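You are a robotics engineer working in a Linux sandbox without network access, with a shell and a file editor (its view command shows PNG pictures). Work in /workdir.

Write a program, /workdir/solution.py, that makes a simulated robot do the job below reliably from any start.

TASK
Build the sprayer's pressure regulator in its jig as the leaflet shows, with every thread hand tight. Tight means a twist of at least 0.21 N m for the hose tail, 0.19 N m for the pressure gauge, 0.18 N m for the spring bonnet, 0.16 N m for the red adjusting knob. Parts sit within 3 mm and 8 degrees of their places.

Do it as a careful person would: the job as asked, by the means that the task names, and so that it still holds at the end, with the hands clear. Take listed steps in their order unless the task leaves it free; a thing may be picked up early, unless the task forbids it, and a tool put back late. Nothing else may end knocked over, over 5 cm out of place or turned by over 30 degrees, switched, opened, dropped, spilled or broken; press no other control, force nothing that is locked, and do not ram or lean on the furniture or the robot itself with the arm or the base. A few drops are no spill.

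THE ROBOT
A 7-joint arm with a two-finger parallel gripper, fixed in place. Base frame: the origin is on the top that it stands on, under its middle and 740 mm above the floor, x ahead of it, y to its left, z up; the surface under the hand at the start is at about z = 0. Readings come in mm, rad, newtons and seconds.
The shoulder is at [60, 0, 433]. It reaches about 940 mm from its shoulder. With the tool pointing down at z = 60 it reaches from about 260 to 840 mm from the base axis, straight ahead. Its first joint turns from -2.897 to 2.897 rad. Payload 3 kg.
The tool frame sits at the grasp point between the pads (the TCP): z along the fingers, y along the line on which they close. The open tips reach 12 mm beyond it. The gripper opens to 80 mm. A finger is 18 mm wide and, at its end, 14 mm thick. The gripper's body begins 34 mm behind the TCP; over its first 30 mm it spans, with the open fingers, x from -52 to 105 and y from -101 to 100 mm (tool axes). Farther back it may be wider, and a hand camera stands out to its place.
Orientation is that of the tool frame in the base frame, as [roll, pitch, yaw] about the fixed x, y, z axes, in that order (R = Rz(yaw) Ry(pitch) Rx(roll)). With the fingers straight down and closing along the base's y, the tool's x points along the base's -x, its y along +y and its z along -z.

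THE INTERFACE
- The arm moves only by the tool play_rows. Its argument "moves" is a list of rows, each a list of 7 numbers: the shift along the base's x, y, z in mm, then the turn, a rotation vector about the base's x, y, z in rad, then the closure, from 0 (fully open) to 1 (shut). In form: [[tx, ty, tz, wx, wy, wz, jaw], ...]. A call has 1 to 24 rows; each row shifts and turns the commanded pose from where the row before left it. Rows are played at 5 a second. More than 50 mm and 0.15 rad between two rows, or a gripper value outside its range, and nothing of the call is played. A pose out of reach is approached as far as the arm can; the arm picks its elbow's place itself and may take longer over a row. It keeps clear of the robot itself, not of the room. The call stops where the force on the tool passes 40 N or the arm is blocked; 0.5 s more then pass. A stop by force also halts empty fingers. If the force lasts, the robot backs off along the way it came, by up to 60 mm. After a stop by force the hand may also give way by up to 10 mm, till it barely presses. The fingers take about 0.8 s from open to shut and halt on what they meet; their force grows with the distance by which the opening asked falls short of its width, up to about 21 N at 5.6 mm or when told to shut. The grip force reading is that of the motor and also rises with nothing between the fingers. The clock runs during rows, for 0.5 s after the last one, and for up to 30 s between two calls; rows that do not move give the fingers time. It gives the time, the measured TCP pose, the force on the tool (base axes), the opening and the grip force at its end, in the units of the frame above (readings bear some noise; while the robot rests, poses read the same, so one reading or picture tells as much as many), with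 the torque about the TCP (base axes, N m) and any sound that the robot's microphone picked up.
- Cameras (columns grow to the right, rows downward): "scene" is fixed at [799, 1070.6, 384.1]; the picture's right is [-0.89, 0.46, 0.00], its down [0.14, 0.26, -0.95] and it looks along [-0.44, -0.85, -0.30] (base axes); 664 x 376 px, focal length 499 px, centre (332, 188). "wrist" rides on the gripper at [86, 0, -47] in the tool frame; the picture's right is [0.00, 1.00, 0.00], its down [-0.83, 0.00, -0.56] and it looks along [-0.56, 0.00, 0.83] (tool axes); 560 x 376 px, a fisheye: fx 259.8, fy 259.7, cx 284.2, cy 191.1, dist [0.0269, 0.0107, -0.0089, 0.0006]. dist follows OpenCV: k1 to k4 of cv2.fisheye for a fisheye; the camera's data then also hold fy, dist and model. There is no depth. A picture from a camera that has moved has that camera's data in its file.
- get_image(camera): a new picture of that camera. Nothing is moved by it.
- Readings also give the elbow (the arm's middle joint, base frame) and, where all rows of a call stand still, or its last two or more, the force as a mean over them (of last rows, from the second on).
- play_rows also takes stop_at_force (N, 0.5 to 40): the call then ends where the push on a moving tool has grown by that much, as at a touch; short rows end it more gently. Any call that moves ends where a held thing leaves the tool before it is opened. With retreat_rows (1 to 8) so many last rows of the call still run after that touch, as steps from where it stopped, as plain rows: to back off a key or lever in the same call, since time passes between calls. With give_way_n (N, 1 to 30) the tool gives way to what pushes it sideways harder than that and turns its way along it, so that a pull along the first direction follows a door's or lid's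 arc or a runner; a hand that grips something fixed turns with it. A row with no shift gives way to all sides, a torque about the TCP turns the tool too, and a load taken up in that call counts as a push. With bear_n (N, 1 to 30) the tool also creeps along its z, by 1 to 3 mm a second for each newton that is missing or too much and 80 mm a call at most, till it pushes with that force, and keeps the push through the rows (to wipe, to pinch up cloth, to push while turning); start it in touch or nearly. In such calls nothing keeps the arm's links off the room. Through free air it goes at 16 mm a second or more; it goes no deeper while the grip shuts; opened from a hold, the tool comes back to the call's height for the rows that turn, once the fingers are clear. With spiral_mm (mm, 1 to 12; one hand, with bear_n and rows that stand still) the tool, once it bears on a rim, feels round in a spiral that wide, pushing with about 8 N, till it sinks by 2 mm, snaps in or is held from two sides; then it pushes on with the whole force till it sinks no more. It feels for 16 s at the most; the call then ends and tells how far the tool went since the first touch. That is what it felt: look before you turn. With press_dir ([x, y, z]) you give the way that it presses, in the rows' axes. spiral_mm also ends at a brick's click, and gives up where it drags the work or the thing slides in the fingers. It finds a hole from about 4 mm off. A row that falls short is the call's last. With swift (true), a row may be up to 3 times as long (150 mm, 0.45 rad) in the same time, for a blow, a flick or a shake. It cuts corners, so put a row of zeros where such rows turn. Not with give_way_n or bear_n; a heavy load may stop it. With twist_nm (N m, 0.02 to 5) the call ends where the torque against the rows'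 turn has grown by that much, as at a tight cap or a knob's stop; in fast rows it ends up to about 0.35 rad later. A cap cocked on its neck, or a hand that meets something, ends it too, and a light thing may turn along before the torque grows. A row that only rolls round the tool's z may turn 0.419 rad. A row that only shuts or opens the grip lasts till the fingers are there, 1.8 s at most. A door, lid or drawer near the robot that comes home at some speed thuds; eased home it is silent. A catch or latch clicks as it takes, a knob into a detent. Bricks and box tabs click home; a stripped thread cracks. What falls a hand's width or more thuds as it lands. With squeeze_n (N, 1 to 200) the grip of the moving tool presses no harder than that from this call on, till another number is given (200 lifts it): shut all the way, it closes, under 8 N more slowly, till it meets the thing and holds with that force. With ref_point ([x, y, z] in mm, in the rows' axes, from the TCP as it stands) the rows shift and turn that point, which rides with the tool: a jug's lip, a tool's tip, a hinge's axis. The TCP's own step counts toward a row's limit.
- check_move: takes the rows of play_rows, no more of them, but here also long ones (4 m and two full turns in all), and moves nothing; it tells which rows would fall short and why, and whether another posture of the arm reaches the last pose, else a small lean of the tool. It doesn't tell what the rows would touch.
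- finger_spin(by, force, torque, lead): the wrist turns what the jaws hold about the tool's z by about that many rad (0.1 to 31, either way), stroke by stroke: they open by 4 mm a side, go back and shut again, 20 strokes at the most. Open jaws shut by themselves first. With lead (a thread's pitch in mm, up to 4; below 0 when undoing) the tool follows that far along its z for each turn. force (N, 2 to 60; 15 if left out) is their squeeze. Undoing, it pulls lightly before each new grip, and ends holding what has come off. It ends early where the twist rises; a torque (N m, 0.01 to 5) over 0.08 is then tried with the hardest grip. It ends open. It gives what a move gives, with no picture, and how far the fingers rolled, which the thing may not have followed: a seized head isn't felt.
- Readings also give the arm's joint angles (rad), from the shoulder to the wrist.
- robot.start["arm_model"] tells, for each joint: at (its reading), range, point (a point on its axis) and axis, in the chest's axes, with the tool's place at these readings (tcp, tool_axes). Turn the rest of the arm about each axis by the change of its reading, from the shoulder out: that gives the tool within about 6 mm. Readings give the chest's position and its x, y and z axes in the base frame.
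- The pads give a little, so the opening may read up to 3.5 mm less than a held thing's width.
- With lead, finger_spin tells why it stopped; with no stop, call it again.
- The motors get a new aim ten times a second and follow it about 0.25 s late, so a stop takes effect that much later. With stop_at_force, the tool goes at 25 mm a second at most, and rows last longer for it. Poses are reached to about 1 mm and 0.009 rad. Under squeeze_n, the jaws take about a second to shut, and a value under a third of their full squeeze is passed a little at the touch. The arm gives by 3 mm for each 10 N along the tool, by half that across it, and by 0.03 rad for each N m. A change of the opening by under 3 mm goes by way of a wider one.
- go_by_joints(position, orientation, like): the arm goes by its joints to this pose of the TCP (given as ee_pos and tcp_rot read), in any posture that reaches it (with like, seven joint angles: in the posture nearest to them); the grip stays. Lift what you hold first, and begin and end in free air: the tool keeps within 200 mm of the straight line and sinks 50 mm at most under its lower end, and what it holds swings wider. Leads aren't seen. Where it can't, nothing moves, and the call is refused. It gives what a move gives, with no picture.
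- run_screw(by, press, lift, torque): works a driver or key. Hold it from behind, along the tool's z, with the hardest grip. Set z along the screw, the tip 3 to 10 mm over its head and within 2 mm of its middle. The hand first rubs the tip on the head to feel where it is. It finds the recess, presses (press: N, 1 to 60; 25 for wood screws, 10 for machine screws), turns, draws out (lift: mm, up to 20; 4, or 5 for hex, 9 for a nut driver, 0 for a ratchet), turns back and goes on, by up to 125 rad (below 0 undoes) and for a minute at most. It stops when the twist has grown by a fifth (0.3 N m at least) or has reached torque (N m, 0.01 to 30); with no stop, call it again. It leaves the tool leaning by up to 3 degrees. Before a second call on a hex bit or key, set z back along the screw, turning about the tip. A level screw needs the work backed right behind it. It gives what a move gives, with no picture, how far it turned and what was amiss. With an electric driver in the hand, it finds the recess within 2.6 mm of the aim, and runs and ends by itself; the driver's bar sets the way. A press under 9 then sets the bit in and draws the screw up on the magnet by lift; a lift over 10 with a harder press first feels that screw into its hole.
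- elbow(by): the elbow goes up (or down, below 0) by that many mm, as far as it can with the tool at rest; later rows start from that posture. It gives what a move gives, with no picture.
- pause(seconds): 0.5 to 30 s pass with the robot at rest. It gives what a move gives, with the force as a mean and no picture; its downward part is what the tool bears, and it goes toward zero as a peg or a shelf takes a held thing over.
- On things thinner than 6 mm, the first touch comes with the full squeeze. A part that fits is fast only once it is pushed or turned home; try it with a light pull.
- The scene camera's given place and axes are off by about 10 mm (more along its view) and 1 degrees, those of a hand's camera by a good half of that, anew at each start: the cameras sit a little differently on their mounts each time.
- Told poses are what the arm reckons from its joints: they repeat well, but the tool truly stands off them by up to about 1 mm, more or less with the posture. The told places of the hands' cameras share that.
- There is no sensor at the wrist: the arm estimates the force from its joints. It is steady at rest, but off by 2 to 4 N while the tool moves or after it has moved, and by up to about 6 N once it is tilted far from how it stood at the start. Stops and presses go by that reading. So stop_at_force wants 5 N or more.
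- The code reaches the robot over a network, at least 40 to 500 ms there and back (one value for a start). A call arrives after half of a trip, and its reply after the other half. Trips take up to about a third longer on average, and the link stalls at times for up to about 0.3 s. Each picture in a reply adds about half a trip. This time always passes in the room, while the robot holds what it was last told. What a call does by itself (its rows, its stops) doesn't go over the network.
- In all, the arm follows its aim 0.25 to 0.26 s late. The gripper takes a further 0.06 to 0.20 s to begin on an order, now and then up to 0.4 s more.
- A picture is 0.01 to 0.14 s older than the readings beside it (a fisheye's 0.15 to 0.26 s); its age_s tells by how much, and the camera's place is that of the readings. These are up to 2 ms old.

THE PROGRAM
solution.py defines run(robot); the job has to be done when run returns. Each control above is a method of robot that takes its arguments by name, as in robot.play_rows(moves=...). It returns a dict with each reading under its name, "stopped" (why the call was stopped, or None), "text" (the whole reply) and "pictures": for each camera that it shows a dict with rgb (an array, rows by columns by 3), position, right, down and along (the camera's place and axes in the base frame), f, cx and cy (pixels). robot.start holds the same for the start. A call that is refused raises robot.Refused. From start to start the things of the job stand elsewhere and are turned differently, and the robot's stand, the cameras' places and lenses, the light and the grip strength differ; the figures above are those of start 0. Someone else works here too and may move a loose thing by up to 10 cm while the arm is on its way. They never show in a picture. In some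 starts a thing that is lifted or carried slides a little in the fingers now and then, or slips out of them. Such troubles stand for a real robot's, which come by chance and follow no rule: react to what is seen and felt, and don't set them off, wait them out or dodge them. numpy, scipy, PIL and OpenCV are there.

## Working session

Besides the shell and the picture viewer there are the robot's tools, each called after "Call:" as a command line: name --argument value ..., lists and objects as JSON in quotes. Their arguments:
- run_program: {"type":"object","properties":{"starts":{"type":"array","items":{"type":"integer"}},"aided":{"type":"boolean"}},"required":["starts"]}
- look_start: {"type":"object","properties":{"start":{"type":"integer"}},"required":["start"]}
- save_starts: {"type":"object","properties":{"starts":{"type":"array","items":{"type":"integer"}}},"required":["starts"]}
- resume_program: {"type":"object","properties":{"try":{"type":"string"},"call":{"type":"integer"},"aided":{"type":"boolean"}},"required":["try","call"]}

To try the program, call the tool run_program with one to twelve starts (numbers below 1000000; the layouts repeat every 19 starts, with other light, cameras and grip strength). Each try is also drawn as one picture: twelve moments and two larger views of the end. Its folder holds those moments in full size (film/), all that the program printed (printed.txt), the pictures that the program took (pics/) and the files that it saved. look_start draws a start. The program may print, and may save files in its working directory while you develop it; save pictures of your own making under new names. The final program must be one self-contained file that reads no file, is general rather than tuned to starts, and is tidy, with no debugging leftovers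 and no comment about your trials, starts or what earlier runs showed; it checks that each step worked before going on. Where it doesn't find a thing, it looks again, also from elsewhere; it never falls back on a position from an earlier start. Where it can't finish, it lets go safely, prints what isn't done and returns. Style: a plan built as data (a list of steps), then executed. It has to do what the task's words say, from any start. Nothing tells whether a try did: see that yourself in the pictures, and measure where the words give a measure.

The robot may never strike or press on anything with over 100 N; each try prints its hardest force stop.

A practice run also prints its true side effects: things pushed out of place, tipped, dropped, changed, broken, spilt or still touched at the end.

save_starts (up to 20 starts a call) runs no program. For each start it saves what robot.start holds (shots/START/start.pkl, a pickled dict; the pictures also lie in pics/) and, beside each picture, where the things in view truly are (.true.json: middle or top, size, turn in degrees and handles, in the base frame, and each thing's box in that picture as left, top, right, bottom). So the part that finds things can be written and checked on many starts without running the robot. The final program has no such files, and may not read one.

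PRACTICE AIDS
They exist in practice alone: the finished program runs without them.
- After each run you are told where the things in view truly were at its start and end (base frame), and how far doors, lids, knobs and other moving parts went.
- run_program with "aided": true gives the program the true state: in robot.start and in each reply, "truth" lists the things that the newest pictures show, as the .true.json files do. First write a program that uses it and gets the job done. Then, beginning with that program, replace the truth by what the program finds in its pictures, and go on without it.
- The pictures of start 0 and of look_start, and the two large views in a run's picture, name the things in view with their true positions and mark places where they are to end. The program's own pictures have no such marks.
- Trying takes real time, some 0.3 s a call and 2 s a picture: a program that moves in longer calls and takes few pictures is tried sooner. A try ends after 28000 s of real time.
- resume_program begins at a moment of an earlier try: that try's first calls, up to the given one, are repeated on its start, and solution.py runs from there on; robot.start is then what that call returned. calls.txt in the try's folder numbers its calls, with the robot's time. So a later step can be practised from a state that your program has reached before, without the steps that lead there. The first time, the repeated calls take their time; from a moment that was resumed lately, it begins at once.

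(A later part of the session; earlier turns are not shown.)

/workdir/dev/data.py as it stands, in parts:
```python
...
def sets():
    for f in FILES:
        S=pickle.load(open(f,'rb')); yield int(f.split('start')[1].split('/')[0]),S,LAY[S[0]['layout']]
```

```bash
cd /workdir/dev; cat p0_head.py p0_data.py p0_col.py p1_geom.py
```

```text
"""Builds the sprayer's pressure regulator in its jig, in the order of the leaflet.

The wrist camera surveys the bench and calibrates itself. Every part is found by
fitting its turned outline to the pictures, taken with a grip that clears its
neighbours, set upright if it has fallen, put in its place, tightened and checked.
Lengths are in mm and angles in rad.
"""
from dataclasses import dataclass
from itertools import combinations, product

import cv2
import numpy as np
from scipy import ndimage
from scipy.optimize import least_squares
from scipy.spatial.transform import Rotation as Rot

# The parts as turned outlines: (radius, height, material of the stretch that ends there).
OUTLINES = {
    "spring bonnet": [(0, 56, ""), (12, 56, "bore"), (14, 0, "bore"), (19.3, 0, "steel"), (19.3, 12, "steel"),
                      (14.8, 13, "steel"), (14.8, 64, "steel"), (13, 66, "steel"), (5, 66, "steel"),
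                      (5, 58, "bore"), (0, 58, "bore")],
    "pressure gauge": [(0, 0, ""), (6, 0, "brass"), (6, 18, "brass"), (20, 18, "black"), (20, 35, "black"),
                       (21, 35, "steel"), (21, 39, "steel"), (20, 40, "steel"), (18.5, 40, "steel"),
                       (0, 39.5, "white")],
    "red adjusting knob": [(0, 0, ""), (4, 0, "steel"), (4, 18, "steel"), (16.8, 18, "red"), (16.8, 35, "red"),
                           (15, 37, "red"), (0, 37, "red")],
    "hose tail": [(0, 17, ""), (10.5, 17, "brass bore"), (10.5, 0, "brass bore"), (15.3, 0, "brass"),
                  (15.3, 21, "brass"), (14, 22, "brass"), (5.8, 22, "brass"), (5.8, 48, "brass"),
                  (3.5, 48, "brass"), (3.5, 30, "brass bore"), (0, 30, "brass bore")],
    "blue valve spring": [(6, 30, ""), (6, 0, "blue"), (8.6, 0, "blue"), (8.6, 30, "blue"), (6, 30, "blue")],
    "green outlet strainer": [(0, 0, ""), (5.6, 0, "mesh"), (5.6, 16, "mesh"), (8.8, 16, "green"),
                              (8.8, 23, "green"), (4.6, 23, "green"), (0, 23, "black")],
    "white valve poppet": [(0, 0, ""), (2.5, 0, "white"), (6, 8, "white"), (9.8, 8, "white"), (9.8, 16, "white"),
                           (4.6, 16, "white"), (4.6, 28.5, "white"), (3.4, 30, "white"), (0, 30, "white")],
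    "steel seat ring": [(3.8, 10, ""), (3.8, 0, "bore"), (8.8, 0, "steel"), (9.8, 1, "steel"), (9.8, 11, "steel"),
                        (9, 12, "steel"), (5.4, 12, "steel"), (3.8, 10, "steel"), (3.8, 9, "bore")],
    "spring button": [(0, 0, ""), (4.5, 0, "dark"), (4.5, 7, "dark"), (9.3, 7, "dark"), (9.3, 14.5, "dark"),
                      (8, 16, "dark"), (0, 16, "dark")],
}

# The body's ports in the board's frame: (x, y, outline).
OUTLET, CHAMBER, GAUGE_PORT = (-62, -10), (0, -10), (62, -10)
PORTS = {
    OUTLET: [(10.2, 42, ""), (10.2, 58, "brass"), (6.2, 58, "brass"), (6.2, 42, "brass bore")],
    CHAMBER: [(16.5, 42, ""), (16.5, 52, "brass"), (14, 52, "brass"), (14, 64, "brass"), (10.1, 64, "brass"),
              (10.1, 42, "brass bore")],
    GAUGE_PORT: [(10.5, 42, ""), (10.5, 51, "brass"), (6.6, 51, "brass"), (6.6, 42, "brass bore")],
}
BOARD = ((-320, -150, -20), (320, 150, 14))
JIG = ((-89, -39, 0), (89, 21, 27))
LETTERING = ((-72, -146, 0), (72, -120, 15))
BODY = [((-76, -26, 0), (76, 6, 42)), ((-11, 0, 0), (11, 31, 42))]
HOLDERS = [((x - r, y - r, 0), (x + r, y + r, top)) for x, y, r, top in
           [(-215, 60, 10, 24), (-215, -10, 10, 25), (-215, -80, 8, 24), (-150, -10, 6, 25), (150, 55, 10, 25),
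            (222, -5, 9, 32)]]

# The robot: its stand in the base frame, its hand in the tool frame.
STAND = [((-210, -138, 68), (152, 213, 100)), ((-90, -85, 0), (135, 85, 330)), ((-200, 135, 0), (-110, 225, 900))]
HAND = [((-24, -103, -105), (24, 103, -34)), ((-53, -19, -85), (-24, 19, -34)), ((24, -7, -95), (70, 7, -60)),
        ((-47, -92, -140), (47, 47, -90))]
CAMERA = ((68, -19, -85), (115, 19, -39))
CAMERA_MOUNT = np.array([86, 0, -48.6])
FINGER = [(9.5, 0, 14.5, -10, 12), (10.5, 6, 21, -20, -10), (11, 8, 28, -34, -20)]  # half depth, y from, to, z from, to
PAD_FRONT, PAD_TIP, PAD_THICKNESS = 9.0, 9.3, 9.4

COLOURS={}

# ---------------------------------------------------------------- geometry

UP = np.array([0.0, 0.0, 1.0])
TOOL_DOWN = np.diag([-1.0, 1.0, -1.0])


def rotm(rotvec):
    return Rot.from_rotvec(rotvec).as_matrix()


def unit(v):
    return v / (np.linalg.norm(v, axis=-1, keepdims=True) + 1e-12)


def heading(angle):
    return np.stack([np.cos(angle), np.sin(angle), np.zeros_like(angle)], -1)


def angle_between(a, b):
    return float(np.arccos(np.clip(a @ b, -1, 1)))


def grid(xs, ys, zs):
    return np.stack(np.meshgrid(xs, ys, zs, indexing="ij"), -1).reshape(-1, 3).astype(float)


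def box_skin(low, high, pitch):
    points = grid(*(np.linspace(a, b, int(np.ceil((b - a) / pitch)) + 1) for a, b in zip(low, high)))
    return points[((points == low) | (points == high)).any(1)]


def box_distance(points, low, high):
    beyond = np.maximum(np.subtract(low, points), points - high)
    return np.linalg.norm(np.maximum(beyond, 0), axis=-1) + np.minimum(beyond.max(-1), 0)


class Pose:
    """A rigid transform; calling it maps local points to the outer frame."""

    def __init__(self, pos=(0, 0, 0), rot=np.eye(3)):
        self.pos, self.rot = np.array(pos, float), np.array(rot, float)

    def __call__(self, points):
        return np.asarray(points) @ self.rot.T + self.pos

    def __matmul__(self, other):
        return Pose(self(other.pos), self.rot @ other.rot)

    def local(self, points):
        return (points - self.pos) @ self.rot

    def inverse(self):
        return Pose(-self.pos @ self.rot, self.rot.T)

    def moved(self, shift):
        return Pose(self.pos + shift, self.rot)

    def turned(self, rotvec, about):
        rot = rotm(rotvec)
        return Pose(about + rot @ (self.pos - about), rot @ self.rot)

    @property
    def axis(self):
        return self.rot[:, 2]

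    @property
    def tilt(self):
        return angle_between(self.axis, UP)


class Shape:
    """A turned solid. Its outline lists (radius, height, material) from the foot's middle to the top's."""

    CELL = 0.25

    def __init__(self, outline):
        self.corners = np.array([corner[:2] for corner in outline], float)
        self.materials = np.array([corner[2] for corner in outline[1:]])
        self.radius, self.height = self.corners.max(0)
        self.middle = UP * self.height / 2
        self.reach = np.hypot(self.radius, self.height / 2)
        self.normals = unit(np.diff(self.corners, axis=0))[:, ::-1] * [1, -1]
        self.map_distances()
        self.sample_skin(np.clip(self.reach / 9, 1.6, 3.2))

    def map_distances(self):
        """Tabulates the signed distance to the solid over radius and height."""
        section = np.r_[self.corners, self.corners[::-1] * [-1, 1]].astype(np.float32)
        self.field = np.array([[-cv2.pointPolygonTest(section, (r, h), True)
                                for h in np.arange(0, self.height + 2 * self.CELL, self.CELL)]
                               for r in np.arange(0, self.radius + 2 * self.CELL, self.CELL)])

    def sample_skin(self, pitch):
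        """Spreads points over the surface and along its circular edges."""
        def circle(radius):
            return heading(np.linspace(0, 2 * np.pi, max(6, int(2 * np.pi * radius / pitch)), endpoint=False))

        skin, rims = [], []
        for face, (a, b) in enumerate(zip(self.corners, self.corners[1:])):
            length, normal = np.linalg.norm(b - a), self.normals[face]
            count = int(np.ceil(length / pitch))
            for r, h in a + np.outer((np.arange(count) + 0.5) / count, b - a):
                ring = circle(r)
                skin += [(r * out + h * UP, normal[0] * out + normal[1] * UP,
                          2 * np.pi * r * length / count / len(ring), face) for out in ring]
            if face:
                rims += [(a[0] * out + a[1] * UP, out, face) for out in circle(a[0])]
        self.skin, self.skin_normal, self.skin_area, self.skin_face = map(np.array, zip(*skin))
        self.rim, self.rim_out, self.rim_face = map(np.array, zip(*rims))
        self.pitch = pitch

    def distance(self, points):
        r, h = np.hypot(points[..., 0], points[..., 1]), points[..., 2]
        near_r, near_h = np.minimum(r, self.radius), np.clip(h, 0, self.height)
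        inner = self.field[(near_r / self.CELL + 0.5).astype(int), (near_h / self.CELL + 0.5).astype(int)]
        outer = np.hypot(r - near_r, h - near_h)
        return np.where(outer > 0, np.hypot(outer, np.maximum(inner, 0)), inner)

    def in_sight(self, points, eye):
        steps = np.geomspace(1, 2 * self.reach, 16)[:, None, None]
        return self.distance(points + steps * unit(eye - points)).min(0) > -0.3

    def seen_skin(self, eye):
        """The surface points that an eye sees, with their apparent areas and materials."""
        area = self.skin_area * (self.skin_normal * unit(eye - self.skin)).sum(1)
        seen = np.flatnonzero(area > 0)
        seen = seen[self.in_sight(self.skin[seen], eye)]
        return self.skin[seen], area[seen], self.materials[self.skin_face[seen]]

    def seen_edges(self, eye):
        """Points on the contours and creases that an eye sees, with their tangents and weights."""
        sight = eye - self.rim
        sight = np.c_[(sight * self.rim_out).sum(1), sight[:, 2]]
        below, above = ((self.normals[self.rim_face + k] * sight).sum(1) > 0 for k in (-1, 0))
        strong = (below != above) | (self.materials[self.rim_face - 1] != self.materials[self.rim_face])
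        points, tangents = [self.rim], [np.cross(UP, self.rim_out)]
        weights = [(below | above) * np.where(strong, 1, 0.3)]
        for a, b, normal in zip(self.corners, self.corners[1:], self.normals):
            if normal[0] < 0.1:
                continue
            cosine = (normal @ a - normal[1] * eye[2]) / (normal[0] * np.hypot(*eye[:2]) + 1e-9)
            if abs(cosine) >= 1:
                continue
            count = int(np.ceil(np.linalg.norm(b - a) / self.pitch))
            for out in heading(np.arctan2(eye[1], eye[0]) + np.arccos(cosine) * np.array([1, -1])):
                points.append((a + np.outer((np.arange(count) + 0.5) / count, b - a)) @ [out, UP])
                tangents.append(np.tile(unit(b - a) @ [out, UP], (count, 1)))
                weights.append(np.ones(count))
        points, tangents, weights = map(np.concatenate, (points, tangents, weights))
        seen = (weights > 0) & self.in_sight(points, eye)
        return points[seen], tangents[seen], weights[seen]


def finger_boxes(opening):
    """Both fingers as boxes in the tool frame, the two tips first."""
    half = opening / 2
    boxes = []
    for depth, inner, outer, back, front in FINGER:
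        boxes.append(((-depth, half + inner, back), (depth, half + outer, front)))
        boxes.append(((-depth, -half - outer, back), (depth, -half - inner, front)))
    return boxes
```

```bash
cd /workdir/dev; cat p2_vision.py p3_bench.py kin.py
```

```text
# ---------------------------------------------------------------- vision

def sample(image, pixels):
    """Bilinear values of a one-channel image at (column, row) positions."""
    return ndimage.map_coordinates(image, [pixels[..., 1], pixels[..., 0]], order=1)


class Mount:
    """How the wrist camera truly sits, against the pose that is told for it."""

    def __init__(self):
        self.error, self.bias = Pose(), np.zeros(3)


class View:
    """One picture and the camera that took it."""

    def __init__(self, picture, mount, tool=None, opening=80):
        self.rgb, self.mount, self.tool, self.opening = picture["rgb"], mount, tool, opening
        axes = np.array([picture["right"], picture["down"], picture["along"]]).T
        self.told = Pose(picture["position"], Rot.from_matrix(axes).as_matrix())
        self.focal = np.array([picture["f"], picture.get("fy", picture["f"])])
        self.centre = np.array([picture["cx"], picture["cy"]])
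        self.lens = [*picture["dist"][::-1], 1] if picture.get("model") == "fisheye" else None
        self.log = np.log(self.rgb.astype(np.float32) + 10)
        self.usable = self.find_usable()
        self.colour = self.backdrop = None
        self.odds_cache = {}

    @property
    def pose(self):
        return self.told.moved(self.mount.bias) @ self.mount.error

    def project(self, points):
        local = self.pose.local(points)
        across = np.hypot(local[..., 0], local[..., 1]) + 1e-9
        angle = np.minimum(np.arctan2(across, local[..., 2]), 1.5)
        radius = angle * np.polyval(self.lens, angle ** 2) if self.lens else np.tan(angle)
        return local[..., :2] * (radius / across)[..., None] * self.focal + self.centre

    def rays(self, pixels):
        plane = (pixels - self.centre) / self.focal
        radius = np.linalg.norm(plane, axis=-1, keepdims=True) + 1e-9
        angle = np.arctan(radius)
        for _ in range(5 if self.lens else 0):
            angle = radius / np.polyval(self.lens, angle ** 2)
        return np.concatenate([plane / radius * np.sin(angle), np.cos(angle)], -1) @ self.pose.rot.T

    def pixels(self):
        return np.moveaxis(np.indices(self.rgb.shape[:2])[::-1], 0, -1)

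    def silhouette(self, clouds, margin):
        """The pixels covered by convex solids that are given as point clouds."""
        mask = np.zeros(self.rgb.shape[:2], np.uint8)
        for cloud in clouds:
            cv2.fillConvexPoly(mask, cv2.convexHull(self.project(cloud).round().astype(np.int32)), 1)
        return cv2.dilate(mask, np.ones((2 * margin + 1,) * 2, np.uint8)) > 0

    def find_usable(self):
        """1 where the picture shows the room, 0 on the hand and the lens's rim."""
        if self.tool is None:
            return np.ones(self.rgb.shape[:2], np.float32)
        hand = [self.tool(box_skin(*box, 30)) for box in finger_boxes(self.opening)]
        palm = [self.tool(box_skin((-24, y, -60), (24, y + 26, -34), 30)) for y in range(-104, 104, 26)]
        inside = np.linalg.norm((self.pixels() - self.centre) / self.focal, axis=-1) < 1.06
        return (inside & ~self.silhouette(hand + palm, 1)).astype(np.float32)

    def learn_backdrop(self, bench):
        """Measures colours against the board's, and how common each is on the surface behind it."""
        surfaces = bench.surfaces(self.pose.pos, self.rays(self.pixels()))
        self.usable = self.find_usable() * (surfaces > 0)
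        colour = self.log - self.log[..., 1:2] * [1, 0, 1]
        board = (surfaces == 1) & (self.usable > 0)
        if board.sum() > 3000:
            bench.board_colour = np.median(colour[board], axis=0)
        self.colour = np.arcsinh((colour - bench.board_colour) / [0.3, 2, 0.3]).astype(np.float32)
        cell = np.clip((self.colour / 0.08 + 40).round().astype(int), 0, 79) @ [6400, 80, 1]
        density = np.zeros(cell.shape, np.float32)
        for surface in range(1, surfaces.max() + 1):
            region = (surfaces == surface) & (self.usable > 0)
            counts = np.bincount(cell[region], minlength=80 ** 3).reshape(80, 80, 80).astype(np.float32)
            table = ndimage.gaussian_filter(counts, 0.8).ravel() / (region.sum() + 500) / 0.08 ** 3
            density = np.maximum(density, table[cell] * ndimage.binary_dilation(region, iterations=3))
        self.backdrop, self.odds_cache = density + 0.002, {}

    def odds(self, material):
        """Per pixel, the log odds that it shows this material and not the backdrop."""
        if material not in self.odds_cache:
            mean, spread = np.array(COLOURS[material], np.float32)
            density = np.exp(-0.5 * (((self.colour - mean) / spread) ** 2).sum(-1)) / (15.75 * spread.prod())
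            self.odds_cache[material] = np.minimum(np.log(0.1 + 0.9 * density / self.backdrop), 3) * self.usable
        return self.odds_cache[material]


def match_features(views):
    """Pairs of views with the pixels at which both show the same spots."""
    sift, found, pairs = cv2.SIFT_create(contrastThreshold=0.015, enable_precise_upscale=True), [], []
    for view in views:
        mask = cv2.erode(view.usable.astype(np.uint8), np.ones((41, 41), np.uint8))
        spots, marks = sift.detectAndCompute(cv2.cvtColor(view.rgb, cv2.COLOR_RGB2GRAY), mask)
        if len(spots) > 5:
            found.append((view, np.array([spot.pt for spot in spots]), marks))
    for (one, spots_one, marks_one), (two, spots_two, marks_two) in combinations(found, 2):
        good = [m for m, rival in cv2.BFMatcher().knnMatch(marks_one, marks_two, k=2)
                if m.distance < 0.7 * rival.distance]
        if len(good) > 5 and np.linalg.norm(one.told.pos - two.told.pos) > 30:
            a, b = spots_one[[m.queryIdx for m in good]], spots_two[[m.trainIdx for m in good]]
            near = np.abs(ray_gap(one, two, a, b)) < 15
            pairs.append((one, two, a[near], b[near]))
    return pairs


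def ray_gap(one, two, a, b):
    """By how many pixels the rays of matched spots miss each other."""
    base, ray_a, ray_b = unit(one.pose.pos - two.pose.pos), one.rays(a), two.rays(b)
    normal_a, normal_b = np.cross(base, ray_a), np.cross(base, ray_b)
    return one.focal[0] * (normal_a * ray_b).sum(1) / np.sqrt((normal_a ** 2 + normal_b ** 2).sum(1))


def find_pad_edges(views):
    """The pads' tips and backs in the picture, as (pixel, tool axis, coordinate on that axis)."""
    view, edges = views[-1], []
    grey = ndimage.gaussian_filter(np.median([v.rgb.mean(2) for v in views], axis=0), 0.6)
    across, along = np.arange(-4, 4, 0.1), np.linspace(-2.5, 2.5, 6)
    for side in (-1, 1):
        back = side * (view.opening / 2 + PAD_THICKNESS)
        for spot, axis, way in (((PAD_FRONT, back - 5 * side, PAD_TIP), 2, 1), ((PAD_FRONT, back, 0), 1, side)):
            line = spot + np.outer(across * way, np.eye(3)[axis])
            patch = view.project(view.tool(line[:, None] + np.outer(along, np.eye(3)[3 - axis])))
            rise = ndimage.gaussian_filter1d(sample(grey, patch).mean(1), 2.5, order=1)
            edges.append((view.project(view.tool(line[rise.argmax()])), axis, spot[axis]))
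    return edges


def calibrate(views, mount):
    """Fits the camera's mount to the views and to the pads; returns the matched spots in space."""
    mount.bias = np.mean([view.tool(CAMERA_MOUNT) - view.told.pos for view in views], axis=0)
    pairs, last = match_features(views), views[-1]
    if sum(len(pair[2]) for pair in pairs) < 60:
        raise Trouble("the pictures share too little to calibrate the camera")

    def misses(x, pad_edges):
        mount.error = Pose(x[:3], rotm(x[3:] / 200))
        eye, off = last.tool.local(last.pose.pos), []
        for pixel, axis, value in pad_edges:
            ray = last.rays(pixel) @ last.tool.rot
            off.append((eye + ray * (PAD_FRONT - eye[0]) / ray[0])[axis] - value)
        return np.concatenate([ray_gap(*pair) for pair in pairs] + [np.repeat(off, 150) * 0.4])

    x = least_squares(misses, np.zeros(6), args=([],), loss="soft_l1", f_scale=0.3).x
    misses(x, [])
    misses(least_squares(misses, x, args=(find_pad_edges(views),), loss="cauchy", f_scale=0.5).x, [])
    spots = []
    for one, two, a, b in pairs:
        ray_a, ray_b = one.rays(a), two.rays(b)
        normal = np.cross(ray_a, ray_b)
        spread = (normal ** 2).sum(1) + 1e-12
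        depth = (np.cross(two.pose.pos - one.pose.pos, ray_b) * normal).sum(1) / spread
        spots.append((one.pose.pos + ray_a * depth[:, None])[(spread > 0.03) & (np.abs(ray_gap(one, two, a, b)) < 1)])
    return np.concatenate(spots)


def spot_board(views):
    """The green board with its brass body and the leaflet behind it, roughly, and how well it matches."""
    cell = 6
    ticks = np.arange(-1080, 1081, cell)
    ground = grid(ticks, ticks, [0]).reshape(len(ticks), -1, 3)
    maps, seen = np.zeros((3, *ground.shape[:2]), np.float32), np.zeros(ground.shape[:2], np.float32)
    for view in views:
        red, green, blue = np.moveaxis(view.log, -1, 0)
        cues = [(np.tanh((green - red - 0.02) / 0.08), 14),
                (np.clip(np.minimum(green - blue - 0.4, green - red + 0.7) / 0.3, 0, 1), 40),
                (np.tanh((blue - np.median(blue)) / 0.5), 60)]
        for layer, (cue, height) in zip(maps, cues):
            layer += sample(cue * view.usable, view.project(ground + height * UP))
        seen += sample(view.usable, view.project(ground + 14 * UP))
    maps /= np.maximum(seen, 1)
    span = np.arange(-396, 397, cell)
    around, best = grid(span, span, [5]).reshape(len(span), -1, 3), (-np.inf, None)
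    for yaw in np.radians(np.arange(0, 360, 3)):
        local = around @ rotm(yaw * UP)
        edge, body = box_distance(local, *BOARD), np.minimum(*(box_distance(local, *box) for box in BODY))
        behind = (np.abs(local[..., 0]) < 180) & (np.abs(np.abs(local[..., 1]) - 230) < 40)
        pairs = [((edge < 0) & (body > 25), (edge > 0) & (edge < 35)), (body < 0, (body > 8) & (body < 30)),
                 (behind & (local[..., 1] > 0), behind & (local[..., 1] < 0))]
        score = sum(weight * cv2.matchTemplate(layer, (yes / yes.sum() - no / no.sum()).astype(np.float32),
                                               cv2.TM_CCORR)
                    for layer, (yes, no), weight in zip(maps, pairs, (1, 1, 0.3)))
        if score.max() > best[0]:
            i, j = np.unravel_index(score.argmax(), score.shape)
            best = score.max(), Pose(ground[i + len(span) // 2, j + len(span) // 2], rotm(yaw * UP))
    return best


def fit_edges(model, pose, views, slack, blur=(2.5, 1.5, 1.0, 0.8), hidden=None):
    """Moves a model until its edges lie on the pictures' edges; returns the pose and the match, 0 to 1.

    slack: how far it may be off, as six spreads (shift, turn) or as rows of such motions.
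    """
    freedom = np.diag(slack) if np.ndim(slack) == 1 else np.array(slack)
    amount, match = np.zeros(len(freedom)), 0.0
    steps = np.arange(-6, 6.1, 0.5)
    for sigma in blur:
        pivot, rows = pose(model.middle), []
        for view in views:
            points, tangents, weights = model.seen_edges(pose.local(view.pose.pos))
            points, tangents = pose(points), tangents @ pose.rot.T
            if hidden:
                weights = weights * ~hidden(points, view.pose.pos)
            pixels = view.project(points)
            along = view.project(points + 0.1 * tangents) - pixels
            normal = unit(along)[:, ::-1] * [1, -1]
            line = pixels[:, None] + steps[:, None] * max(1, sigma / 2) * normal[:, None]
            levels = np.stack([sample(view.log[..., c], line) for c in range(3)], -1)
            change = np.gradient(np.exp(levels), axis=1) / np.exp(levels).mean(1, keepdims=True)
            grey = change.mean(-1)
            strength = grey ** 2 + 4 * ((change - grey[..., None]) ** 2).sum(-1)
            weights = weights * (sample(view.usable, line[:, 6:-6]).min(1) > 0.5)
            weights = weights * np.minimum(np.linalg.norm(along, axis=1) / 0.1, 2)
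            pull = np.stack([((view.project(points + 0.1 * e) - pixels) * normal).sum(1) / 0.1 for e in np.eye(3)], 1)
            rows.append((np.c_[pull, np.cross(points - pivot, pull)] @ freedom.T, strength, weights))
        slope, strength, weights = map(np.concatenate, zip(*rows))
        strength /= strength.max(1, keepdims=True) + 0.025 ** 2
        offsets, step = steps * max(1, sigma / 2), np.zeros(len(freedom))
        for _ in range(12):
            votes = strength * np.exp(-0.5 * ((offsets - (slope @ step)[:, None]) / sigma) ** 2)
            total = votes.sum(1)
            trust = weights * total / (total + 1)
            target = votes @ offsets / (total + 1e-9)
            step = np.linalg.solve((slope.T * trust) @ slope + 4 * np.eye(len(step)),
                                   slope.T @ (trust * target) - 4 * amount)
        amount += step
        motion = step @ freedom
        pose = pose.turned(motion[3:], pivot).moved(motion[:3])
        match = weights @ votes.max(1) / (weights.sum() + 10)
    return pose, match


def colour_match(shape, pose, views, shifts=np.zeros((1, 3)), hidden=None):
    """For each shift of the pose: the evidence (log odds times area) and the area that it rests on."""
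    evidence, area = np.zeros(len(shifts)), np.full(len(shifts), 1e-6)
    for view in views:
        points, areas, materials = shape.seen_skin(pose.local(view.pose.pos))
        points = pose(points)
        if hidden:
            areas = areas * ~hidden(points, view.pose.pos)
        pixels = view.project(points + shifts[:, None])
        for material in set(materials):
            chosen = materials == material
            evidence += sample(view.odds(material), pixels[:, chosen]) @ areas[chosen]
        area += sample(view.usable, pixels[len(shifts) // 2]) @ areas
    return evidence, area


# ---------------------------------------------------------------- the bench

class Trouble(Exception):
    """A step did not work."""


class Bench:
    """What is known of the work place: the board, the leaflet and where each part is."""

    def __init__(self, board):
        self.board, self.board_colour = board, np.zeros(3)
        self.leaflet = np.array([165.0, 0.0, 0.55])
        self.middle = np.array([*CHAMBER, 60.0])
        self.shapes = {name: Shape(outline) for name, outline in OUTLINES.items()}
        self.ports = [(Shape(outline), Pose((*place, 0))) for place, outline in PORTS.items()]
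        self.parts = {}

    def seen_edges(self, eye):
        """The edges of the body's three ports, in the board's frame."""
        edges = [(pose, *shape.seen_edges(pose.local(eye))) for shape, pose in self.ports]
        return map(np.concatenate, zip(*((pose(points), tangents, weights)
                                         for pose, points, tangents, weights in edges)))

    def measure_board(self, views):
        """Sets the board's pose exactly from the ports; returns how well they match."""
        slack = [10, 10, 1, 1e-4, 1e-4, 0.1]
        fits = [fit_edges(self, self.board.moved(shift), views, slack, (4, 2.5, 1.5, 1.0, 0.8))
                for shift in grid((-5, 0, 5), (-5, 0, 5), [0])]
        self.board, match = max(fits, key=lambda fit: fit[1])
        return match

    def measure_leaflet(self, spots):
        """Fits the leaflet's plane, y = a + b x + c z in the board's frame."""
        x, y, z = self.board.local(spots).T
        on = (np.abs(y - 178 - 0.57 * z) < 35) & (z > 8) & (z < 270)
        if on.sum() >= 12:
            terms = np.c_[np.ones(on.sum()), x[on], z[on]]
            self.leaflet = least_squares(lambda k: terms @ k - y[on], self.leaflet, loss="soft_l1").x

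    def leaflet_distance(self, local):
        a, b, c = self.leaflet
        return (a + b * local[..., 0] + c * local[..., 2] - local[..., 1]) / np.hypot(1, c)

    def floor(self, points):
        """The height of the board or the table under the points."""
        over = (np.abs(self.board.local(points)[..., :2]) < BOARD[1][:2]).all(-1)
        return self.board.pos[2] + BOARD[1][2] * over

    def surfaces(self, eye, rays):
        """What each ray meets: 0 nothing of use, 1 board, 2 table, 3 leaflet, 4 jig, 5 lettering."""
        def crosses(box, height, frame=self.board):
            return box_distance(hit(height, frame)[..., :2], box[0][:2], box[1][:2]) < 0

        def hit(height, frame=self.board):
            return frame.local(eye + rays * ((height - eye[2]) / np.minimum(rays[..., 2:], -1e-3)))

        in_stand = [crosses(STAND[0], height, Pose()) & (eye[2] > height) for height in (68, 100)]
        return np.select([in_stand[0] | in_stand[1] | (rays[..., 2] > -0.05),
                          crosses(JIG, 14) | crosses(JIG, 27) | crosses(BODY[0], 45) | crosses(BODY[0], 64)
                          | crosses(BODY[1], 35), crosses(LETTERING, 14), crosses(BOARD, 14),
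                          self.leaflet_distance(hit(0)) < 0], [0, 4, 5, 1, 3], 2)

    def distance(self, points, without=(), within=25):
        """How far each point is from everything on the bench, exact up to the given distance."""
        local = self.board.local(points)
        nearest = np.minimum(local[..., 2], self.leaflet_distance(local))
        for cloud, boxes in ((local, [BOARD, JIG, *BODY, *HOLDERS]), (points, STAND)):
            low, high = cloud.reshape(-1, 3).min(0) - within, cloud.reshape(-1, 3).max(0) + within
            for box in boxes:
                if (low < box[1]).all() and (high > box[0]).all():
                    nearest = np.minimum(nearest, box_distance(cloud, *box))
        solids = [(shape, self.board @ pose) for shape, pose in self.ports]
        solids += [(self.shapes[name], pose) for name, pose in self.parts.items() if name not in without]
        for shape, pose in solids:
            if box_distance(pose(shape.middle), low, high) < shape.reach:
                nearest = np.minimum(nearest, shape.distance(pose.local(points)))
        return nearest

    def screen(self, name):
        """A test for the points of this part that other things hide from an eye."""
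        def hidden(points, eye):
            steps = np.geomspace(3, 70, 10)[:, None, None]
            return self.distance(points + steps * unit(eye - points), [name], 0).min(0) < 0
        return hidden

class Kinematics:
    """The arm's geometry, used to choose postures and to keep its links off the room."""

    def __init__(self, start):
        model, chest = start["arm_model"], np.array(start["chest position"])
        self.at = np.array(model["at"])
        self.low, self.high = np.array(model["range"]).T
        self.points = np.array(model["point"]) + chest
        self.axes = np.array(model["axis"])
        self.tcp = np.array(model["tcp"]) + chest
        self.rot = Rot.from_matrix(np.array(model["tool_axes"]).T).as_matrix()

    def forward(self, q):
        """Returns the joints' points and axes, and the tool's position and rotation."""
        rot, shift, points, axes = np.eye(3), np.zeros(3), [], []
        for point, axis, turn in zip(self.points, self.axes, rotm(self.axes * (q - self.at)[:, None])):
            points.append(rot @ point + shift)
            axes.append(rot @ axis)
            rot = rot @ turn
            shift = points[-1] - rot @ point
        return np.array(points), np.array(axes), rot @ self.tcp + shift, rot @ self.rot

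    def solve(self, pos, rot, seed, ease=0.3):
        """Joint angles for a pose, near the seed and with the elbow up, or None."""
        q = np.array(seed, float)
        for i in range(60):
            points, axes, tcp, now = self.forward(q)
            miss = np.r_[(pos - tcp) / 400, Rot.from_matrix(rot @ now.T).as_rotvec()]
            settling = ease and i < 30
            if not settling and np.abs(miss).max() < 1e-3:
                return q
            jac = np.r_[np.cross(axes, tcp - points).T / 400, axes.T]
            inverse = jac.T @ np.linalg.inv(jac @ jac.T + 1e-3 * np.eye(6))
            step = inverse @ miss
            if settling:
                pull = 4 * (np.clip(q, self.low + 0.3, self.high - 0.3) - q) - q * [0, 0, 2, 0, 0.5, 0, 0]
                step += ease * (pull - inverse @ jac @ pull)
            q = np.clip(q + step / max(1, 2.5 * np.abs(step).max()), self.low + 0.04, self.high - 0.04)
        return None
```

```bash
cd /workdir/dev; cat data.py t1.py base.py e6.py e3.py meas.py; cat ../mont.py; ls ../runs
```

```text
from meas import *
LAY=pickle.load(open('layouts.pkl','rb'))
FILES=sorted(glob.glob('../runs/007_*/e.pkl')+glob.glob('../runs/009_*/e.pkl'))
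def sets():
    for f in FILES:
        S=pickle.load(open(f,'rb')); yield int(f.split('start')[1].split('/')[0]),S,LAY[S[0]['layout']]
from data import sets,pickle,np
import sol,time
from sol import *
OUT={}
for st,S,T in sets():
    t0=time.time(); m=Mount(); V=[View(s['pic'],m,Pose(s['p'],s['R']),s['w']) for s in S]
    tb=Pose([*T['regulator board']['centre'][:2],0],rotm([0,0,np.radians(T['regulator board']['yaw'])]))
    def err(b): d=tb.inverse()@b; return np.r_[d.pos,np.degrees(Rot.from_matrix(d.rot).as_rotvec()[2])].round(1)
    s0,b0=spot_board(V[:1]); s2,b2=spot_board([View(S[0]['scene'],Mount())]); t1=time.time()
    W=[v for v,s in zip(V,S) if s['tag']=='survey']
    spots=calibrate(V[:1]+W,m); t2=time.time(); s1,b1=spot_board(W)
    B=Bench(b1); q=B.measure_board(W[-3:]); B.measure_leaflet(spots)
    e=max(np.abs(fit_edges(B,B.board,[v],[3,3,1e-3,1e-5,1e-5,1e-5])[0].pos-B.board.pos).max() for v in W[-3:])
    print(st,'%.1f'%s0,err(b0)[[0,1,3]].round(),'%.1f'%s2,err(b2)[[0,1,3]].round(),'%.1f'%s1,err(b1)[[0,1,3]].round(),'%.2f'%q,err(B.board),'%.2f'%e,B.leaflet[0].round(),'%.0f %.0f %.0f'%(t1-t0,t2-t1,time.time()-t2))
    OUT[st]=(m.error.pos,m.error.rot,m.bias,B.board.pos,B.board.rot,B.leaflet)
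pickle.dump(OUT,open('cal.pkl','wb'))
import numpy as np, cv2, pickle
from scipy.spatial.transform import Rotation as Rot
def rotm(v): return Rot.from_rotvec(v).as_matrix()
DOWN=np.diag([-1.,1.,-1.])
def down(yaw): return rotm([0,0,yaw])@DOWN
CAM=np.array([86.,0,-47])
class Arm:
    def __init__(s,robot):
        s.r=robot; s.jaw=0.0; s.take(robot.start); s.sync()
    def take(s,o):
        s.o=o; s.p=np.array(o['ee_pos'],float); s.R=Rot.from_euler('xyz',o['tcp_rot']).as_matrix(); return o
    def sync(s): s.cp=s.p.copy(); s.cR=s.R.copy()
    def move(s,p=None,R=None,jaw=None,step=40,rstep=0.14,hold=0,**kw):
        p=s.cp if p is None else np.array(p,float); R=s.cR if R is None else R
        if jaw is not None: s.jaw=jaw
        d=p-s.cp; w=Rot.from_matrix(R@s.cR.T).as_rotvec()
        n=max(1,int(np.ceil(max(np.linalg.norm(d)/step,np.linalg.norm(w)/rstep))))
        rows=[[*(d/n),*(w/n),s.jaw]]*n+[[0]*6+[s.jaw]]*hold
        for i in range(0,len(rows),24):
            o=s.take(s.r.play_rows(moves=[[float(x) for x in r] for r in rows[i:i+24]],**kw))
            if o['stopped']:
                s.sync(); return o
        s.cp=p.copy(); s.cR=R.copy()
        return o
    def pic(s,c='wrist'):
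        o=s.r.get_image(camera=c); return o
    def say(s,tag):
        o=s.o; extra=[l for l in o['text'].split('\n') if l.split(':')[0] not in ('time_s','ee_pos','tcp_rot','wrist_force','wrist_torque','width','gripper_force','joint angles','elbow','chest position','chest axes',"joints allow a turn about the tool's z of")]
        print(tag,o['time_s'],o['ee_pos'],'F',o['wrist_force'],'T',o['wrist_torque'],'w',o['width'],o['gripper_force'],' | '.join(extra))
    def rows(s,rows,**kw):
        return s.take(s.r.play_rows(moves=[[float(x) for x in r]+[s.jaw] for r in rows],**kw))
    def go(s,p=None,R=None,fine=False,**kw):
        p=s.p.copy() if p is None else np.array(p,float); R=s.cR if R is None else R
        s.sync(); o=s.move(p,R,**kw)
        if fine and not o['stopped']:
            s.move(hold=1); s.sync(); o=s.move(p,R,hold=1)
        s.cR=R
        return o
def run(robot):
    a=Arm(robot); S=[]
    tr=robot.start['truth']
    k=max(range(19),key=lambda k:sum(t['name'] in LAY[k] and np.linalg.norm(np.subtract(LAY[k][t['name']][0],t['centre']))<5 for t in tr)); T=LAY[k]
    S.append(dict(tag='start',p=a.p,R=a.R,w=80,pic=robot.start['pictures']['wrist'],scene=robot.start['pictures']['scene'],truth=tr,layout=k))
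    def snap(tag):
        o=a.pic(); S.append(dict(tag=tag,p=a.p,R=a.R,w=a.o['width'],q=a.o['joint angles'],pic=o['pictures']['wrist'],truth=o['truth']))
    c,yaw=T['regulator board']; c=np.array([c[0],c[1],0]); yaw=np.radians(yaw); B=rotm([0,0,yaw])
    out=np.sign(B[:,0]@c); cur=[0.]
    K=Kinematics(robot.start)
    def goto(p,d,tilt=0):
        az=np.arctan2(p[1],p[0]-60); y=az+.78+(yaw+d-az-.78+np.pi)%(2*np.pi)-np.pi; y=np.clip(y,az-1.75,az+3.3)
        R=rotm([0,0,y])@rotm([0,tilt,0])@DOWN; q=K.solve(p,R,[az,.4,0,2.2,0,.5,az-y])
        if q is None: print('noik',p); return
        try: a.take(robot.go_by_joints(position=list(map(float,p)),orientation=Rot.from_matrix(R).as_euler('xyz').tolist(),like=q.tolist()))
        except robot.Refused as e: print('refused',e)
        a.rows([[0]*6])
    o=0 if out>0 else np.pi; h=out*1.25
    for x,y,z,d,t in [(-170,-70,200,h,.25),(20,-70,200,h,0),(210,-70,200,h,.25),(220,0,200,0,.3),(210,40,200,-h,.25),(20,40,200,-h,.4),(-170,40,200,-h,.25),(-110,-30,200,0,.35),(0,-10,110,-h,0),(0,-10,110,0,0),(0,-10,110,h,0)]:
        goto(c+B@[x*out,y,z],o+d,t); snap('survey')
    P=[(n,B.T@(np.array(t[0])-c)) for n,t in T.items() if not n.startswith('regul')]
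    for i,(n,l) in enumerate(sorted(P,key=lambda x:x[1][0])):
        p=c+B@[l[0],min(l[1],105),100]; r=np.hypot(*p[:2]); p[:2]*=np.clip(r,330,800)/r
        goto(p,o+(.5,-.5,0)[i//3]); snap(n)
    pickle.dump(S,open('e.pkl','wb'))
def run(robot):
    a=Arm(robot); S=[]
    T={t['name']:t for t in robot.start['truth']}
    def snap(tag):
        o=a.pic(); S.append(dict(tag=tag,p=a.p,R=a.R,w=a.o['width'],q=a.o['joint angles'],pic=o['pictures']['wrist'],truth=o['truth']))
        pickle.dump(S,open('e.pkl','wb'))
        print('   ',[(t['centre'],t['yaw'],t['tilt'],t['foot_top_z']) for t in o['truth'] if t['name']==tag])
    plan=[('pressure gauge',32,562,51,.3),('green outlet strainer',26,438,58,0),('hose tail',18,438,66,.3),('steel seat ring',17,500,64,0),('white valve poppet',32,500,64,0),('blue valve spring',27,500,76,0),('spring button',18,500,92,0),('spring bonnet',52,500,104,.3),('red adjusting knob',30,500,118,.3)]
    for name,h,x,z,tq in plan:
        t=T[name]; c=np.array([*t['centre'][:2],t['foot_top_z'][0]]); R=down(np.radians(90 if c[1]>250 else 0))
        if name=='steel seat ring': R=down(np.radians(0))
        ex=R[:,0]
        a.go([*c[:2],150],R,jaw=0)
        a.go(c+[0,0,h+45],R,hold=1); snap(name)
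        a.go(c+[0,0,h],R,fine=True,step=20); snap(name); a.say('at '+name)
        a.move(jaw=1-(t['size'][0]+8)/80)
        a.move(jaw=1,hold=2); a.say('shut')
        a.go([*c[:2],max(z+h+20,130)],step=25); 
        a.go([x,170,max(z+h+20,130)],down(np.pi/2),hold=1); snap(name)
        a.go([x,170,z+h+4],fine=True); a.say('over')
        a.rows([[0,0,-2,0,0,0]]*24,stop_at_force=6); a.say('down'); a.rows([[0]*6]*3); a.say('rest'); snap(name)
        if tq:
            a.rows([[0]*6]*8,bear_n=8,spiral_mm=3); a.say('spiral'); snap(name)
            for k in range(3):
                a.take(robot.finger_spin(by=20,force=20,torque=tq,lead=1.5)); a.say('spin'); snap(name)
                if 'twist' in a.o['text'] and 'no stop' not in a.o['text']: break
        a.jaw=1-(t['size'][0]+10)/80; a.rows([[0]*6]*2)
        a.go([x,170,a.p[2]+40],hold=1); snap(name)
        a.go([x,170,170],down(np.pi/2))
from cam import *
def ortho(v,o,ex,ey,xr,yr,sc,tick=10):
    xs=np.arange(xr[0],xr[1],1/sc); ys=np.arange(yr[1],yr[0],-1/sc)
    X=np.array(o,float)+xs[None,:,None]*np.array(ex)+ys[:,None,None]*np.array(ey)
    im=v.sample(X)[...,::-1].copy(); ov=im.copy()
    for x in range(int(np.ceil(xr[0]/tick))*tick,int(xr[1]),tick):
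        u=int(round((x-xr[0])*sc)); cv2.line(ov,(u,0),(u,im.shape[0]),(255,255,0),1)
    for y in range(int(np.ceil(yr[0]/tick))*tick,int(yr[1]),tick):
        u=int(round((yr[1]-y)*sc)); cv2.line(ov,(0,u),(im.shape[1],u),(255,255,0),1)
    im=cv2.addWeighted(im,.7,ov,.3,0)
    for x in range(int(np.ceil(xr[0]/tick))*tick,int(xr[1]),tick): cv2.putText(im,str(x),(int((x-xr[0])*sc)+1,10),0,.35,(0,255,255))
    for y in range(int(np.ceil(yr[0]/tick))*tick,int(yr[1]),tick): cv2.putText(im,str(y),(0,int((yr[1]-y)*sc)-1),0,.35,(0,255,255))
    return im
def tile(ims,cols,out):
    h=max(i.shape[0] for i in ims);w=max(i.shape[1] for i in ims); rows=(len(ims)+cols-1)//cols
    M=np.zeros((rows*h,cols*w,3),np.uint8)
    for k,i in enumerate(ims): M[k//cols*h:k//cols*h+i.shape[0],k%cols*w:k%cols*w+i.shape[1]]=i
    cv2.imwrite(out,M)
import sys,cv2,numpy as np,os
out,cols,scale=sys.argv[1],int(sys.argv[2]),float(sys.argv[3])
ims=[]
for f in sys.argv[4:]:
    im=cv2.imread(f)
    if os.environ.get('CROP'):
        a,b,c,d=map(int,os.environ['CROP'].split(',')); im=im[b:d,a:c]
    if os.environ.get('FLIP'): im=im[::-1,::-1].copy()
    im=cv2.resize(im,None,fx=scale,fy=scale,interpolation=cv2.INTER_CUBIC if scale>1 else cv2.INTER_AREA)
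    cv2.putText(im,f[-32:],(3,12),0,0.4,(0,255,255),1); ims.append(im)
h=max(i.shape[0] for i in ims);w=max(i.shape[1] for i in ims)
rows=(len(ims)+cols-1)//cols
M=np.zeros((rows*h,cols*w,3),np.uint8)
for k,i in enumerate(ims): M[k//cols*h:k//cols*h+i.shape[0],k%cols*w:k%cols*w+i.shape[1]]=i
cv2.imwrite(out,M)
002_start1
003_start5
004_start5
006_start5
007_start19
007_start20
007_start29
007_start32
007_start35
007_start36
008_start6
009_start40
009_start41
009_start42
009_start44
009_start45
009_start46
009_start47
009_start49
009_start50
009_start52
009_start53
009_start56
```

View /workdir/start0/pics/000_wrist.png

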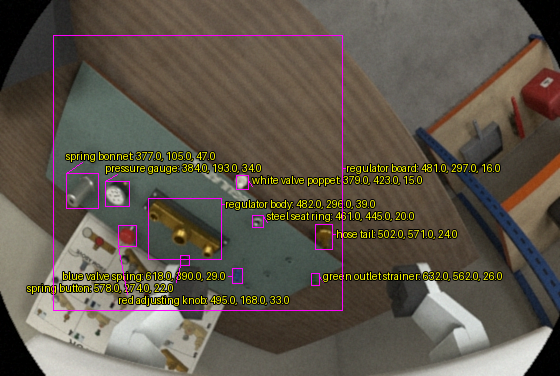

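```bash
cd /workdir/dev; cat > q.py <<'E'
from data import *
for st,S,T in sets():
    if st in (36,40):
        print(st,[s['tag'] for s in S])
        for n,t in T.items(): print(n,t)
        print(S[-1]['truth'][0])
E
python q.py; cat cam.py | head -50
```

```text
36 ['start', 'survey', 'survey', 'survey', 'survey', 'survey', 'survey', 'survey', 'survey', 'survey', 'survey', 'survey', 'spring button', 'green outlet strainer', 'white valve poppet', 'steel seat ring', 'hose tail', 'blue valve spring', 'pressure gauge', 'spring bonnet', 'red adjusting knob']
steel seat ring {'name': 'steel seat ring', 'centre': [384.0, 292.0, 10.0], 'size': [20.0, 20.0, 12.0], 'yaw': 32.0, 'tilt': 90, 'foot_top_z': [-4.0, 24.0], 'box': [413, 30, 431, 49]}
white valve poppet {'name': 'white valve poppet', 'centre': [507.0, 310.0, 29.0], 'size': [20.0, 20.0, 30.0], 'yaw': -109.0, 'tilt': 0, 'foot_top_z': [14.0, 44.0], 'box': [417, 115, 433, 130]}
blue valve spring {'name': 'blue valve spring', 'centre': [528.0, 119.0, 29.0], 'size': [18.0, 17.0, 30.0], 'yaw': 172.0, 'tilt': 0, 'foot_top_z': [14.0, 44.0], 'box': [294, 122, 308, 140]}
spring button {'name': 'spring button', 'centre': [625.0, 525.0, 8.0], 'size': [19.0, 19.0, 16.0], 'yaw': -127.0, 'tilt': 52, 'foot_top_z': [-6.0, 22.0], 'box': [487, 176, 496, 186]}
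green outlet strainer {'name': 'green outlet strainer', 'centre': [746.0, 402.0, 26.0], 'size': [18.0, 18.0, 23.0], 'yaw': 97.0, 'tilt': 0, 'foot_top_z': [14.0, 37.0], 'box': [426, 229, 438, 242]}
hose tail {'name': 'hose tail', 'centre': [601.0, 68.0, 38.0], 'size': [31.0, 31.0, 48.0], 'yaw': 87.0, 'tilt': 0, 'foot_top_z': [14.0, 62.0], 'box': [257, 162, 277, 191]}
pressure gauge {'name': 'pressure gauge', 'centre': [461.0, 143.0, 34.0], 'size': [42.0, 42.0, 40.0], 'yaw': 74.0, 'tilt': 0, 'foot_top_z': [14.0, 54.0], 'box': [304, 71, 340, 106]}
spring bonnet {'name': 'spring bonnet', 'centre': [402.0, 201.0, 47.0], 'size': [42.0, 36.0, 66.0], 'yaw': 5.0, 'tilt': 0, 'foot_top_z': [14.0, 80.0], 'box': [348, 27, 392, 62]}
red adjusting knob {'name': 'red adjusting knob', 'centre': [293.0, 71.0, 33.0], 'size': [35.0, 35.0, 37.0], 'yaw': -56.0, 'tilt': 0, 'foot_top_z': [14.0, 51.0], 'box': [244, -61, 278, -29]}
regulator body {'name': 'regulator body', 'centre': [552.0, 225.0, 39.0], 'size': [152.0, 58.0, 50.0], 'yaw': -135.0, 'tilt': 0, 'foot_top_z': [14.0, 64.0], 'box': [335, 98, 410, 184]}
regulator board {'name': 'regulator board', 'centre': [552.0, 226.0, 16.0], 'size': [640.0, 300.0, 32.0], 'yaw': -135.0, 'tilt': 0, 'foot_top_z': [0.0, 32.0], 'box': [142, -78, 491, 269]}
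regulator leaflet {'name': 'regulator leaflet', 'centre': [759.0, 34.0, 133.0], 'size': [420.0, 193.0, 265.0], 'yaw': -135.0, 'tilt': 0, 'foot_top_z': [0.0, 265.0], 'box': [71, 138, 356, 394]}
{'name': 'steel seat ring', 'centre': [384.0, 292.0, 10.0], 'size': [20.0, 20.0, 12.0], 'yaw': 32.0, 'tilt': 90, 'foot_top_z': [-4.0, 24.0]}
40 ['start', 'survey', 'survey', 'survey', 'survey', 'survey', 'survey', 'survey', 'survey', 'survey', 'survey', 'survey', 'spring button', 'green outlet strainer', 'white valve poppet', 'steel seat ring', 'hose tail', 'blue valve spring', 'pressure gauge', 'spring bonnet', 'red adjusting knob']
steel seat ring {'name': 'steel seat ring', 'centre': [247.0, 498.0, 20.0], 'size': [20.0, 20.0, 12.0], 'yaw': -69.0, 'tilt': 0, 'foot_top_z': [14.0, 26.0], 'box': [295, 200, 307, 211]}
white valve poppet {'name': 'white valve poppet', 'centre': [274.0, 439.0, 15.0], 'size': [20.0, 20.0, 30.0], 'yaw': 176.0, 'tilt': 0, 'foot_top_z': [0.0, 30.0], 'box': [265, 209, 275, 221]}
blue valve spring {'name': 'blue valve spring', 'centre': [277.0, 583.0, 29.0], 'size': [18.0, 17.0, 30.0], 'yaw': 87.0, 'tilt': 0, 'foot_top_z': [14.0, 44.0], 'box': [338, 212, 349, 228]}
spring button {'name': 'spring button', 'centre': [124.0, 314.0, 22.0], 'size': [19.0, 19.0, 16.0], 'yaw': -102.0, 'tilt': 0, 'foot_top_z': [14.0, 30.0], 'box': [187, 142, 199, 155]}
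green outlet strainer {'name': 'green outlet strainer', 'centre': [202.0, 393.0, 26.0], 'size': [18.0, 18.0, 23.0], 'yaw': -144.0, 'tilt': 0, 'foot_top_z': [14.0, 37.0], 'box': [237, 181, 248, 195]}
hose tail {'name': 'hose tail', 'centre': [153.0, 647.0, 38.0], 'size': [31.0, 31.0, 48.0], 'yaw': -7.0, 'tilt': 0, 'foot_top_z': [14.0, 62.0], 'box': [378, 153, 398, 178]}
pressure gauge {'name': 'pressure gauge', 'centre': [283.0, 730.0, 34.0], 'size': [42.0, 42.0, 40.0], 'yaw': -50.0, 'tilt': 0, 'foot_top_z': [14.0, 54.0], 'box': [402, 214, 424, 236]}
spring bonnet {'name': 'spring bonnet', 'centre': [346.0, 683.0, 47.0], 'size': [42.0, 36.0, 66.0], 'yaw': 169.0, 'tilt': 0, 'foot_top_z': [14.0, 80.0], 'box': [372, 231, 397, 265]}
red adjusting knob {'name': 'red adjusting knob', 'centre': [253.0, 800.0, 33.0], 'size': [35.0, 35.0, 37.0], 'yaw': -107.0, 'tilt': 0, 'foot_top_z': [14.0, 51.0], 'box': [436, 203, 454, 221]}
regulator body {'name': 'regulator body', 'centre': [155.0, 552.0, 39.0], 'size': [152.0, 58.0, 50.0], 'yaw': 45.0, 'tilt': 0, 'foot_top_z': [14.0, 64.0], 'box': [293, 131, 363, 204]}
regulator leaflet {'name': 'regulator leaflet', 'centre': [-101.0, 679.0, 133.0], 'size': [420.0, 193.0, 265.0], 'yaw': 46.0, 'tilt': 0, 'foot_top_z': [0.0, 265.0], 'box': [279, -114, 588, 162]}
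regulator board {'name': 'regulator board', 'centre': [155.0, 552.0, 16.0], 'size': [640.0, 300.0, 32.0], 'yaw': 45.0, 'tilt': 0, 'foot_top_z': [0.0, 32.0], 'box': [136, -38, 460, 270]}
{'name': 'steel seat ring', 'centre': [247.0, 498.0, 20.0], 'size': [20.0, 20.0, 12.0], 'yaw': -69.0, 'tilt': 0, 'foot_top_z': [14.0, 26.0]}
import numpy as np, cv2, pickle, json, glob
from scipy.spatial.transform import Rotation as Rot
from scipy.optimize import least_squares
np.set_printoptions(precision=3,suppress=True,linewidth=200)
def rotm(v): return Rot.from_rotvec(v).as_matrix()
class View:
    def __init__(s,c,off=np.zeros(6)):
        s.c=c; s.rgb=c.get('rgb'); s.p0=np.array(c['position'],float); R=np.array([c['right'],c['down'],c['along']]).T
        s.R0=Rot.from_matrix(R).as_matrix(); s.f=np.array([c['f'],c.get('fy',c['f'])]); s.cc=np.array([c['cx'],c['cy']]); s.k=c.get('dist'); s.set(off)
    def set(s,off):
        s.p=s.p0+s.R0@off[:3]; s.R=s.R0@rotm(off[3:6]); return s
    def proj(s,X):
        P=(np.asarray(X,float)-s.p)@s.R
        if s.k is None: return P[...,:2]/P[...,2:]*s.f+s.cc
        r=np.hypot(P[...,0],P[...,1])+1e-12; t=np.arctan2(r,P[...,2]); k=s.k; t2=t*t
        d=t*(1+t2*(k[0]+t2*(k[1]+t2*(k[2]+t2*k[3]))))
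        return P[...,:2]*(d/r)[...,None]*s.f+s.cc
    def ray(s,uv):
        m=(np.asarray(uv,float)-s.cc)/s.f; d=np.hypot(m[...,0],m[...,1])+1e-12; t=d.copy(); k=s.k
        if k is None: t=np.arctan(d)
        else:
          for _ in range(8):
            t2=t*t; t=d/(1+t2*(k[0]+t2*(k[1]+t2*(k[2]+t2*k[3]))))
        return np.concatenate([m*(np.sin(t)/d)[...,None],np.cos(t)[...,None]],-1)@s.R.T
    def sample(s,X):
        uv=s.proj(X).astype(np.float32); return cv2.remap(s.rgb,uv[...,0],uv[...,1],cv2.INTER_CUBIC)
def load(f):
    c=json.load(open(f[:-4]+'.json')); c['rgb']=cv2.imread(f)[...,::-1].copy(); return c
def matches(V):
    sift=cv2.SIFT_create(contrastThreshold=0.02,enable_precise_upscale=True); K=[]
    for v in V:
        m=np.zeros(v.rgb.shape[:2],np.uint8); m[:255]=1; m[:330,200:360]=1
        k,d=sift.detectAndCompute(cv2.cvtColor(v.rgb,cv2.COLOR_RGB2GRAY),m); K.append((np.array([p.pt for p in k]),d))
    M=[]; bf=cv2.BFMatcher()
    for i in range(len(V)):
        for j in range(i):
            if np.linalg.norm(V[i].p-V[j].p)<20: continue
            m=[a for a,b in bf.knnMatch(K[i][1],K[j][1],k=2) if a.distance<.7*b.distance]
            if len(m)<8: continue
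            a=K[i][0][[x.queryIdx for x in m]]; b=K[j][0][[x.trainIdx for x in m]]
            ok=abs(epi(V[i],V[j],a,b))<12
            if ok.sum()>6: M.append((i,j,a[ok],b[ok]))
    return M
def epi(A,B,a,b):
    ra,rb=A.ray(a),B.ray(b); t=A.p-B.p; t/=np.linalg.norm(t); na=np.cross(t,ra); nb=np.cross(t,rb)
    return 260*(na*rb).sum(1)/np.sqrt((na**2).sum(1)+(nb**2).sum(1))
```

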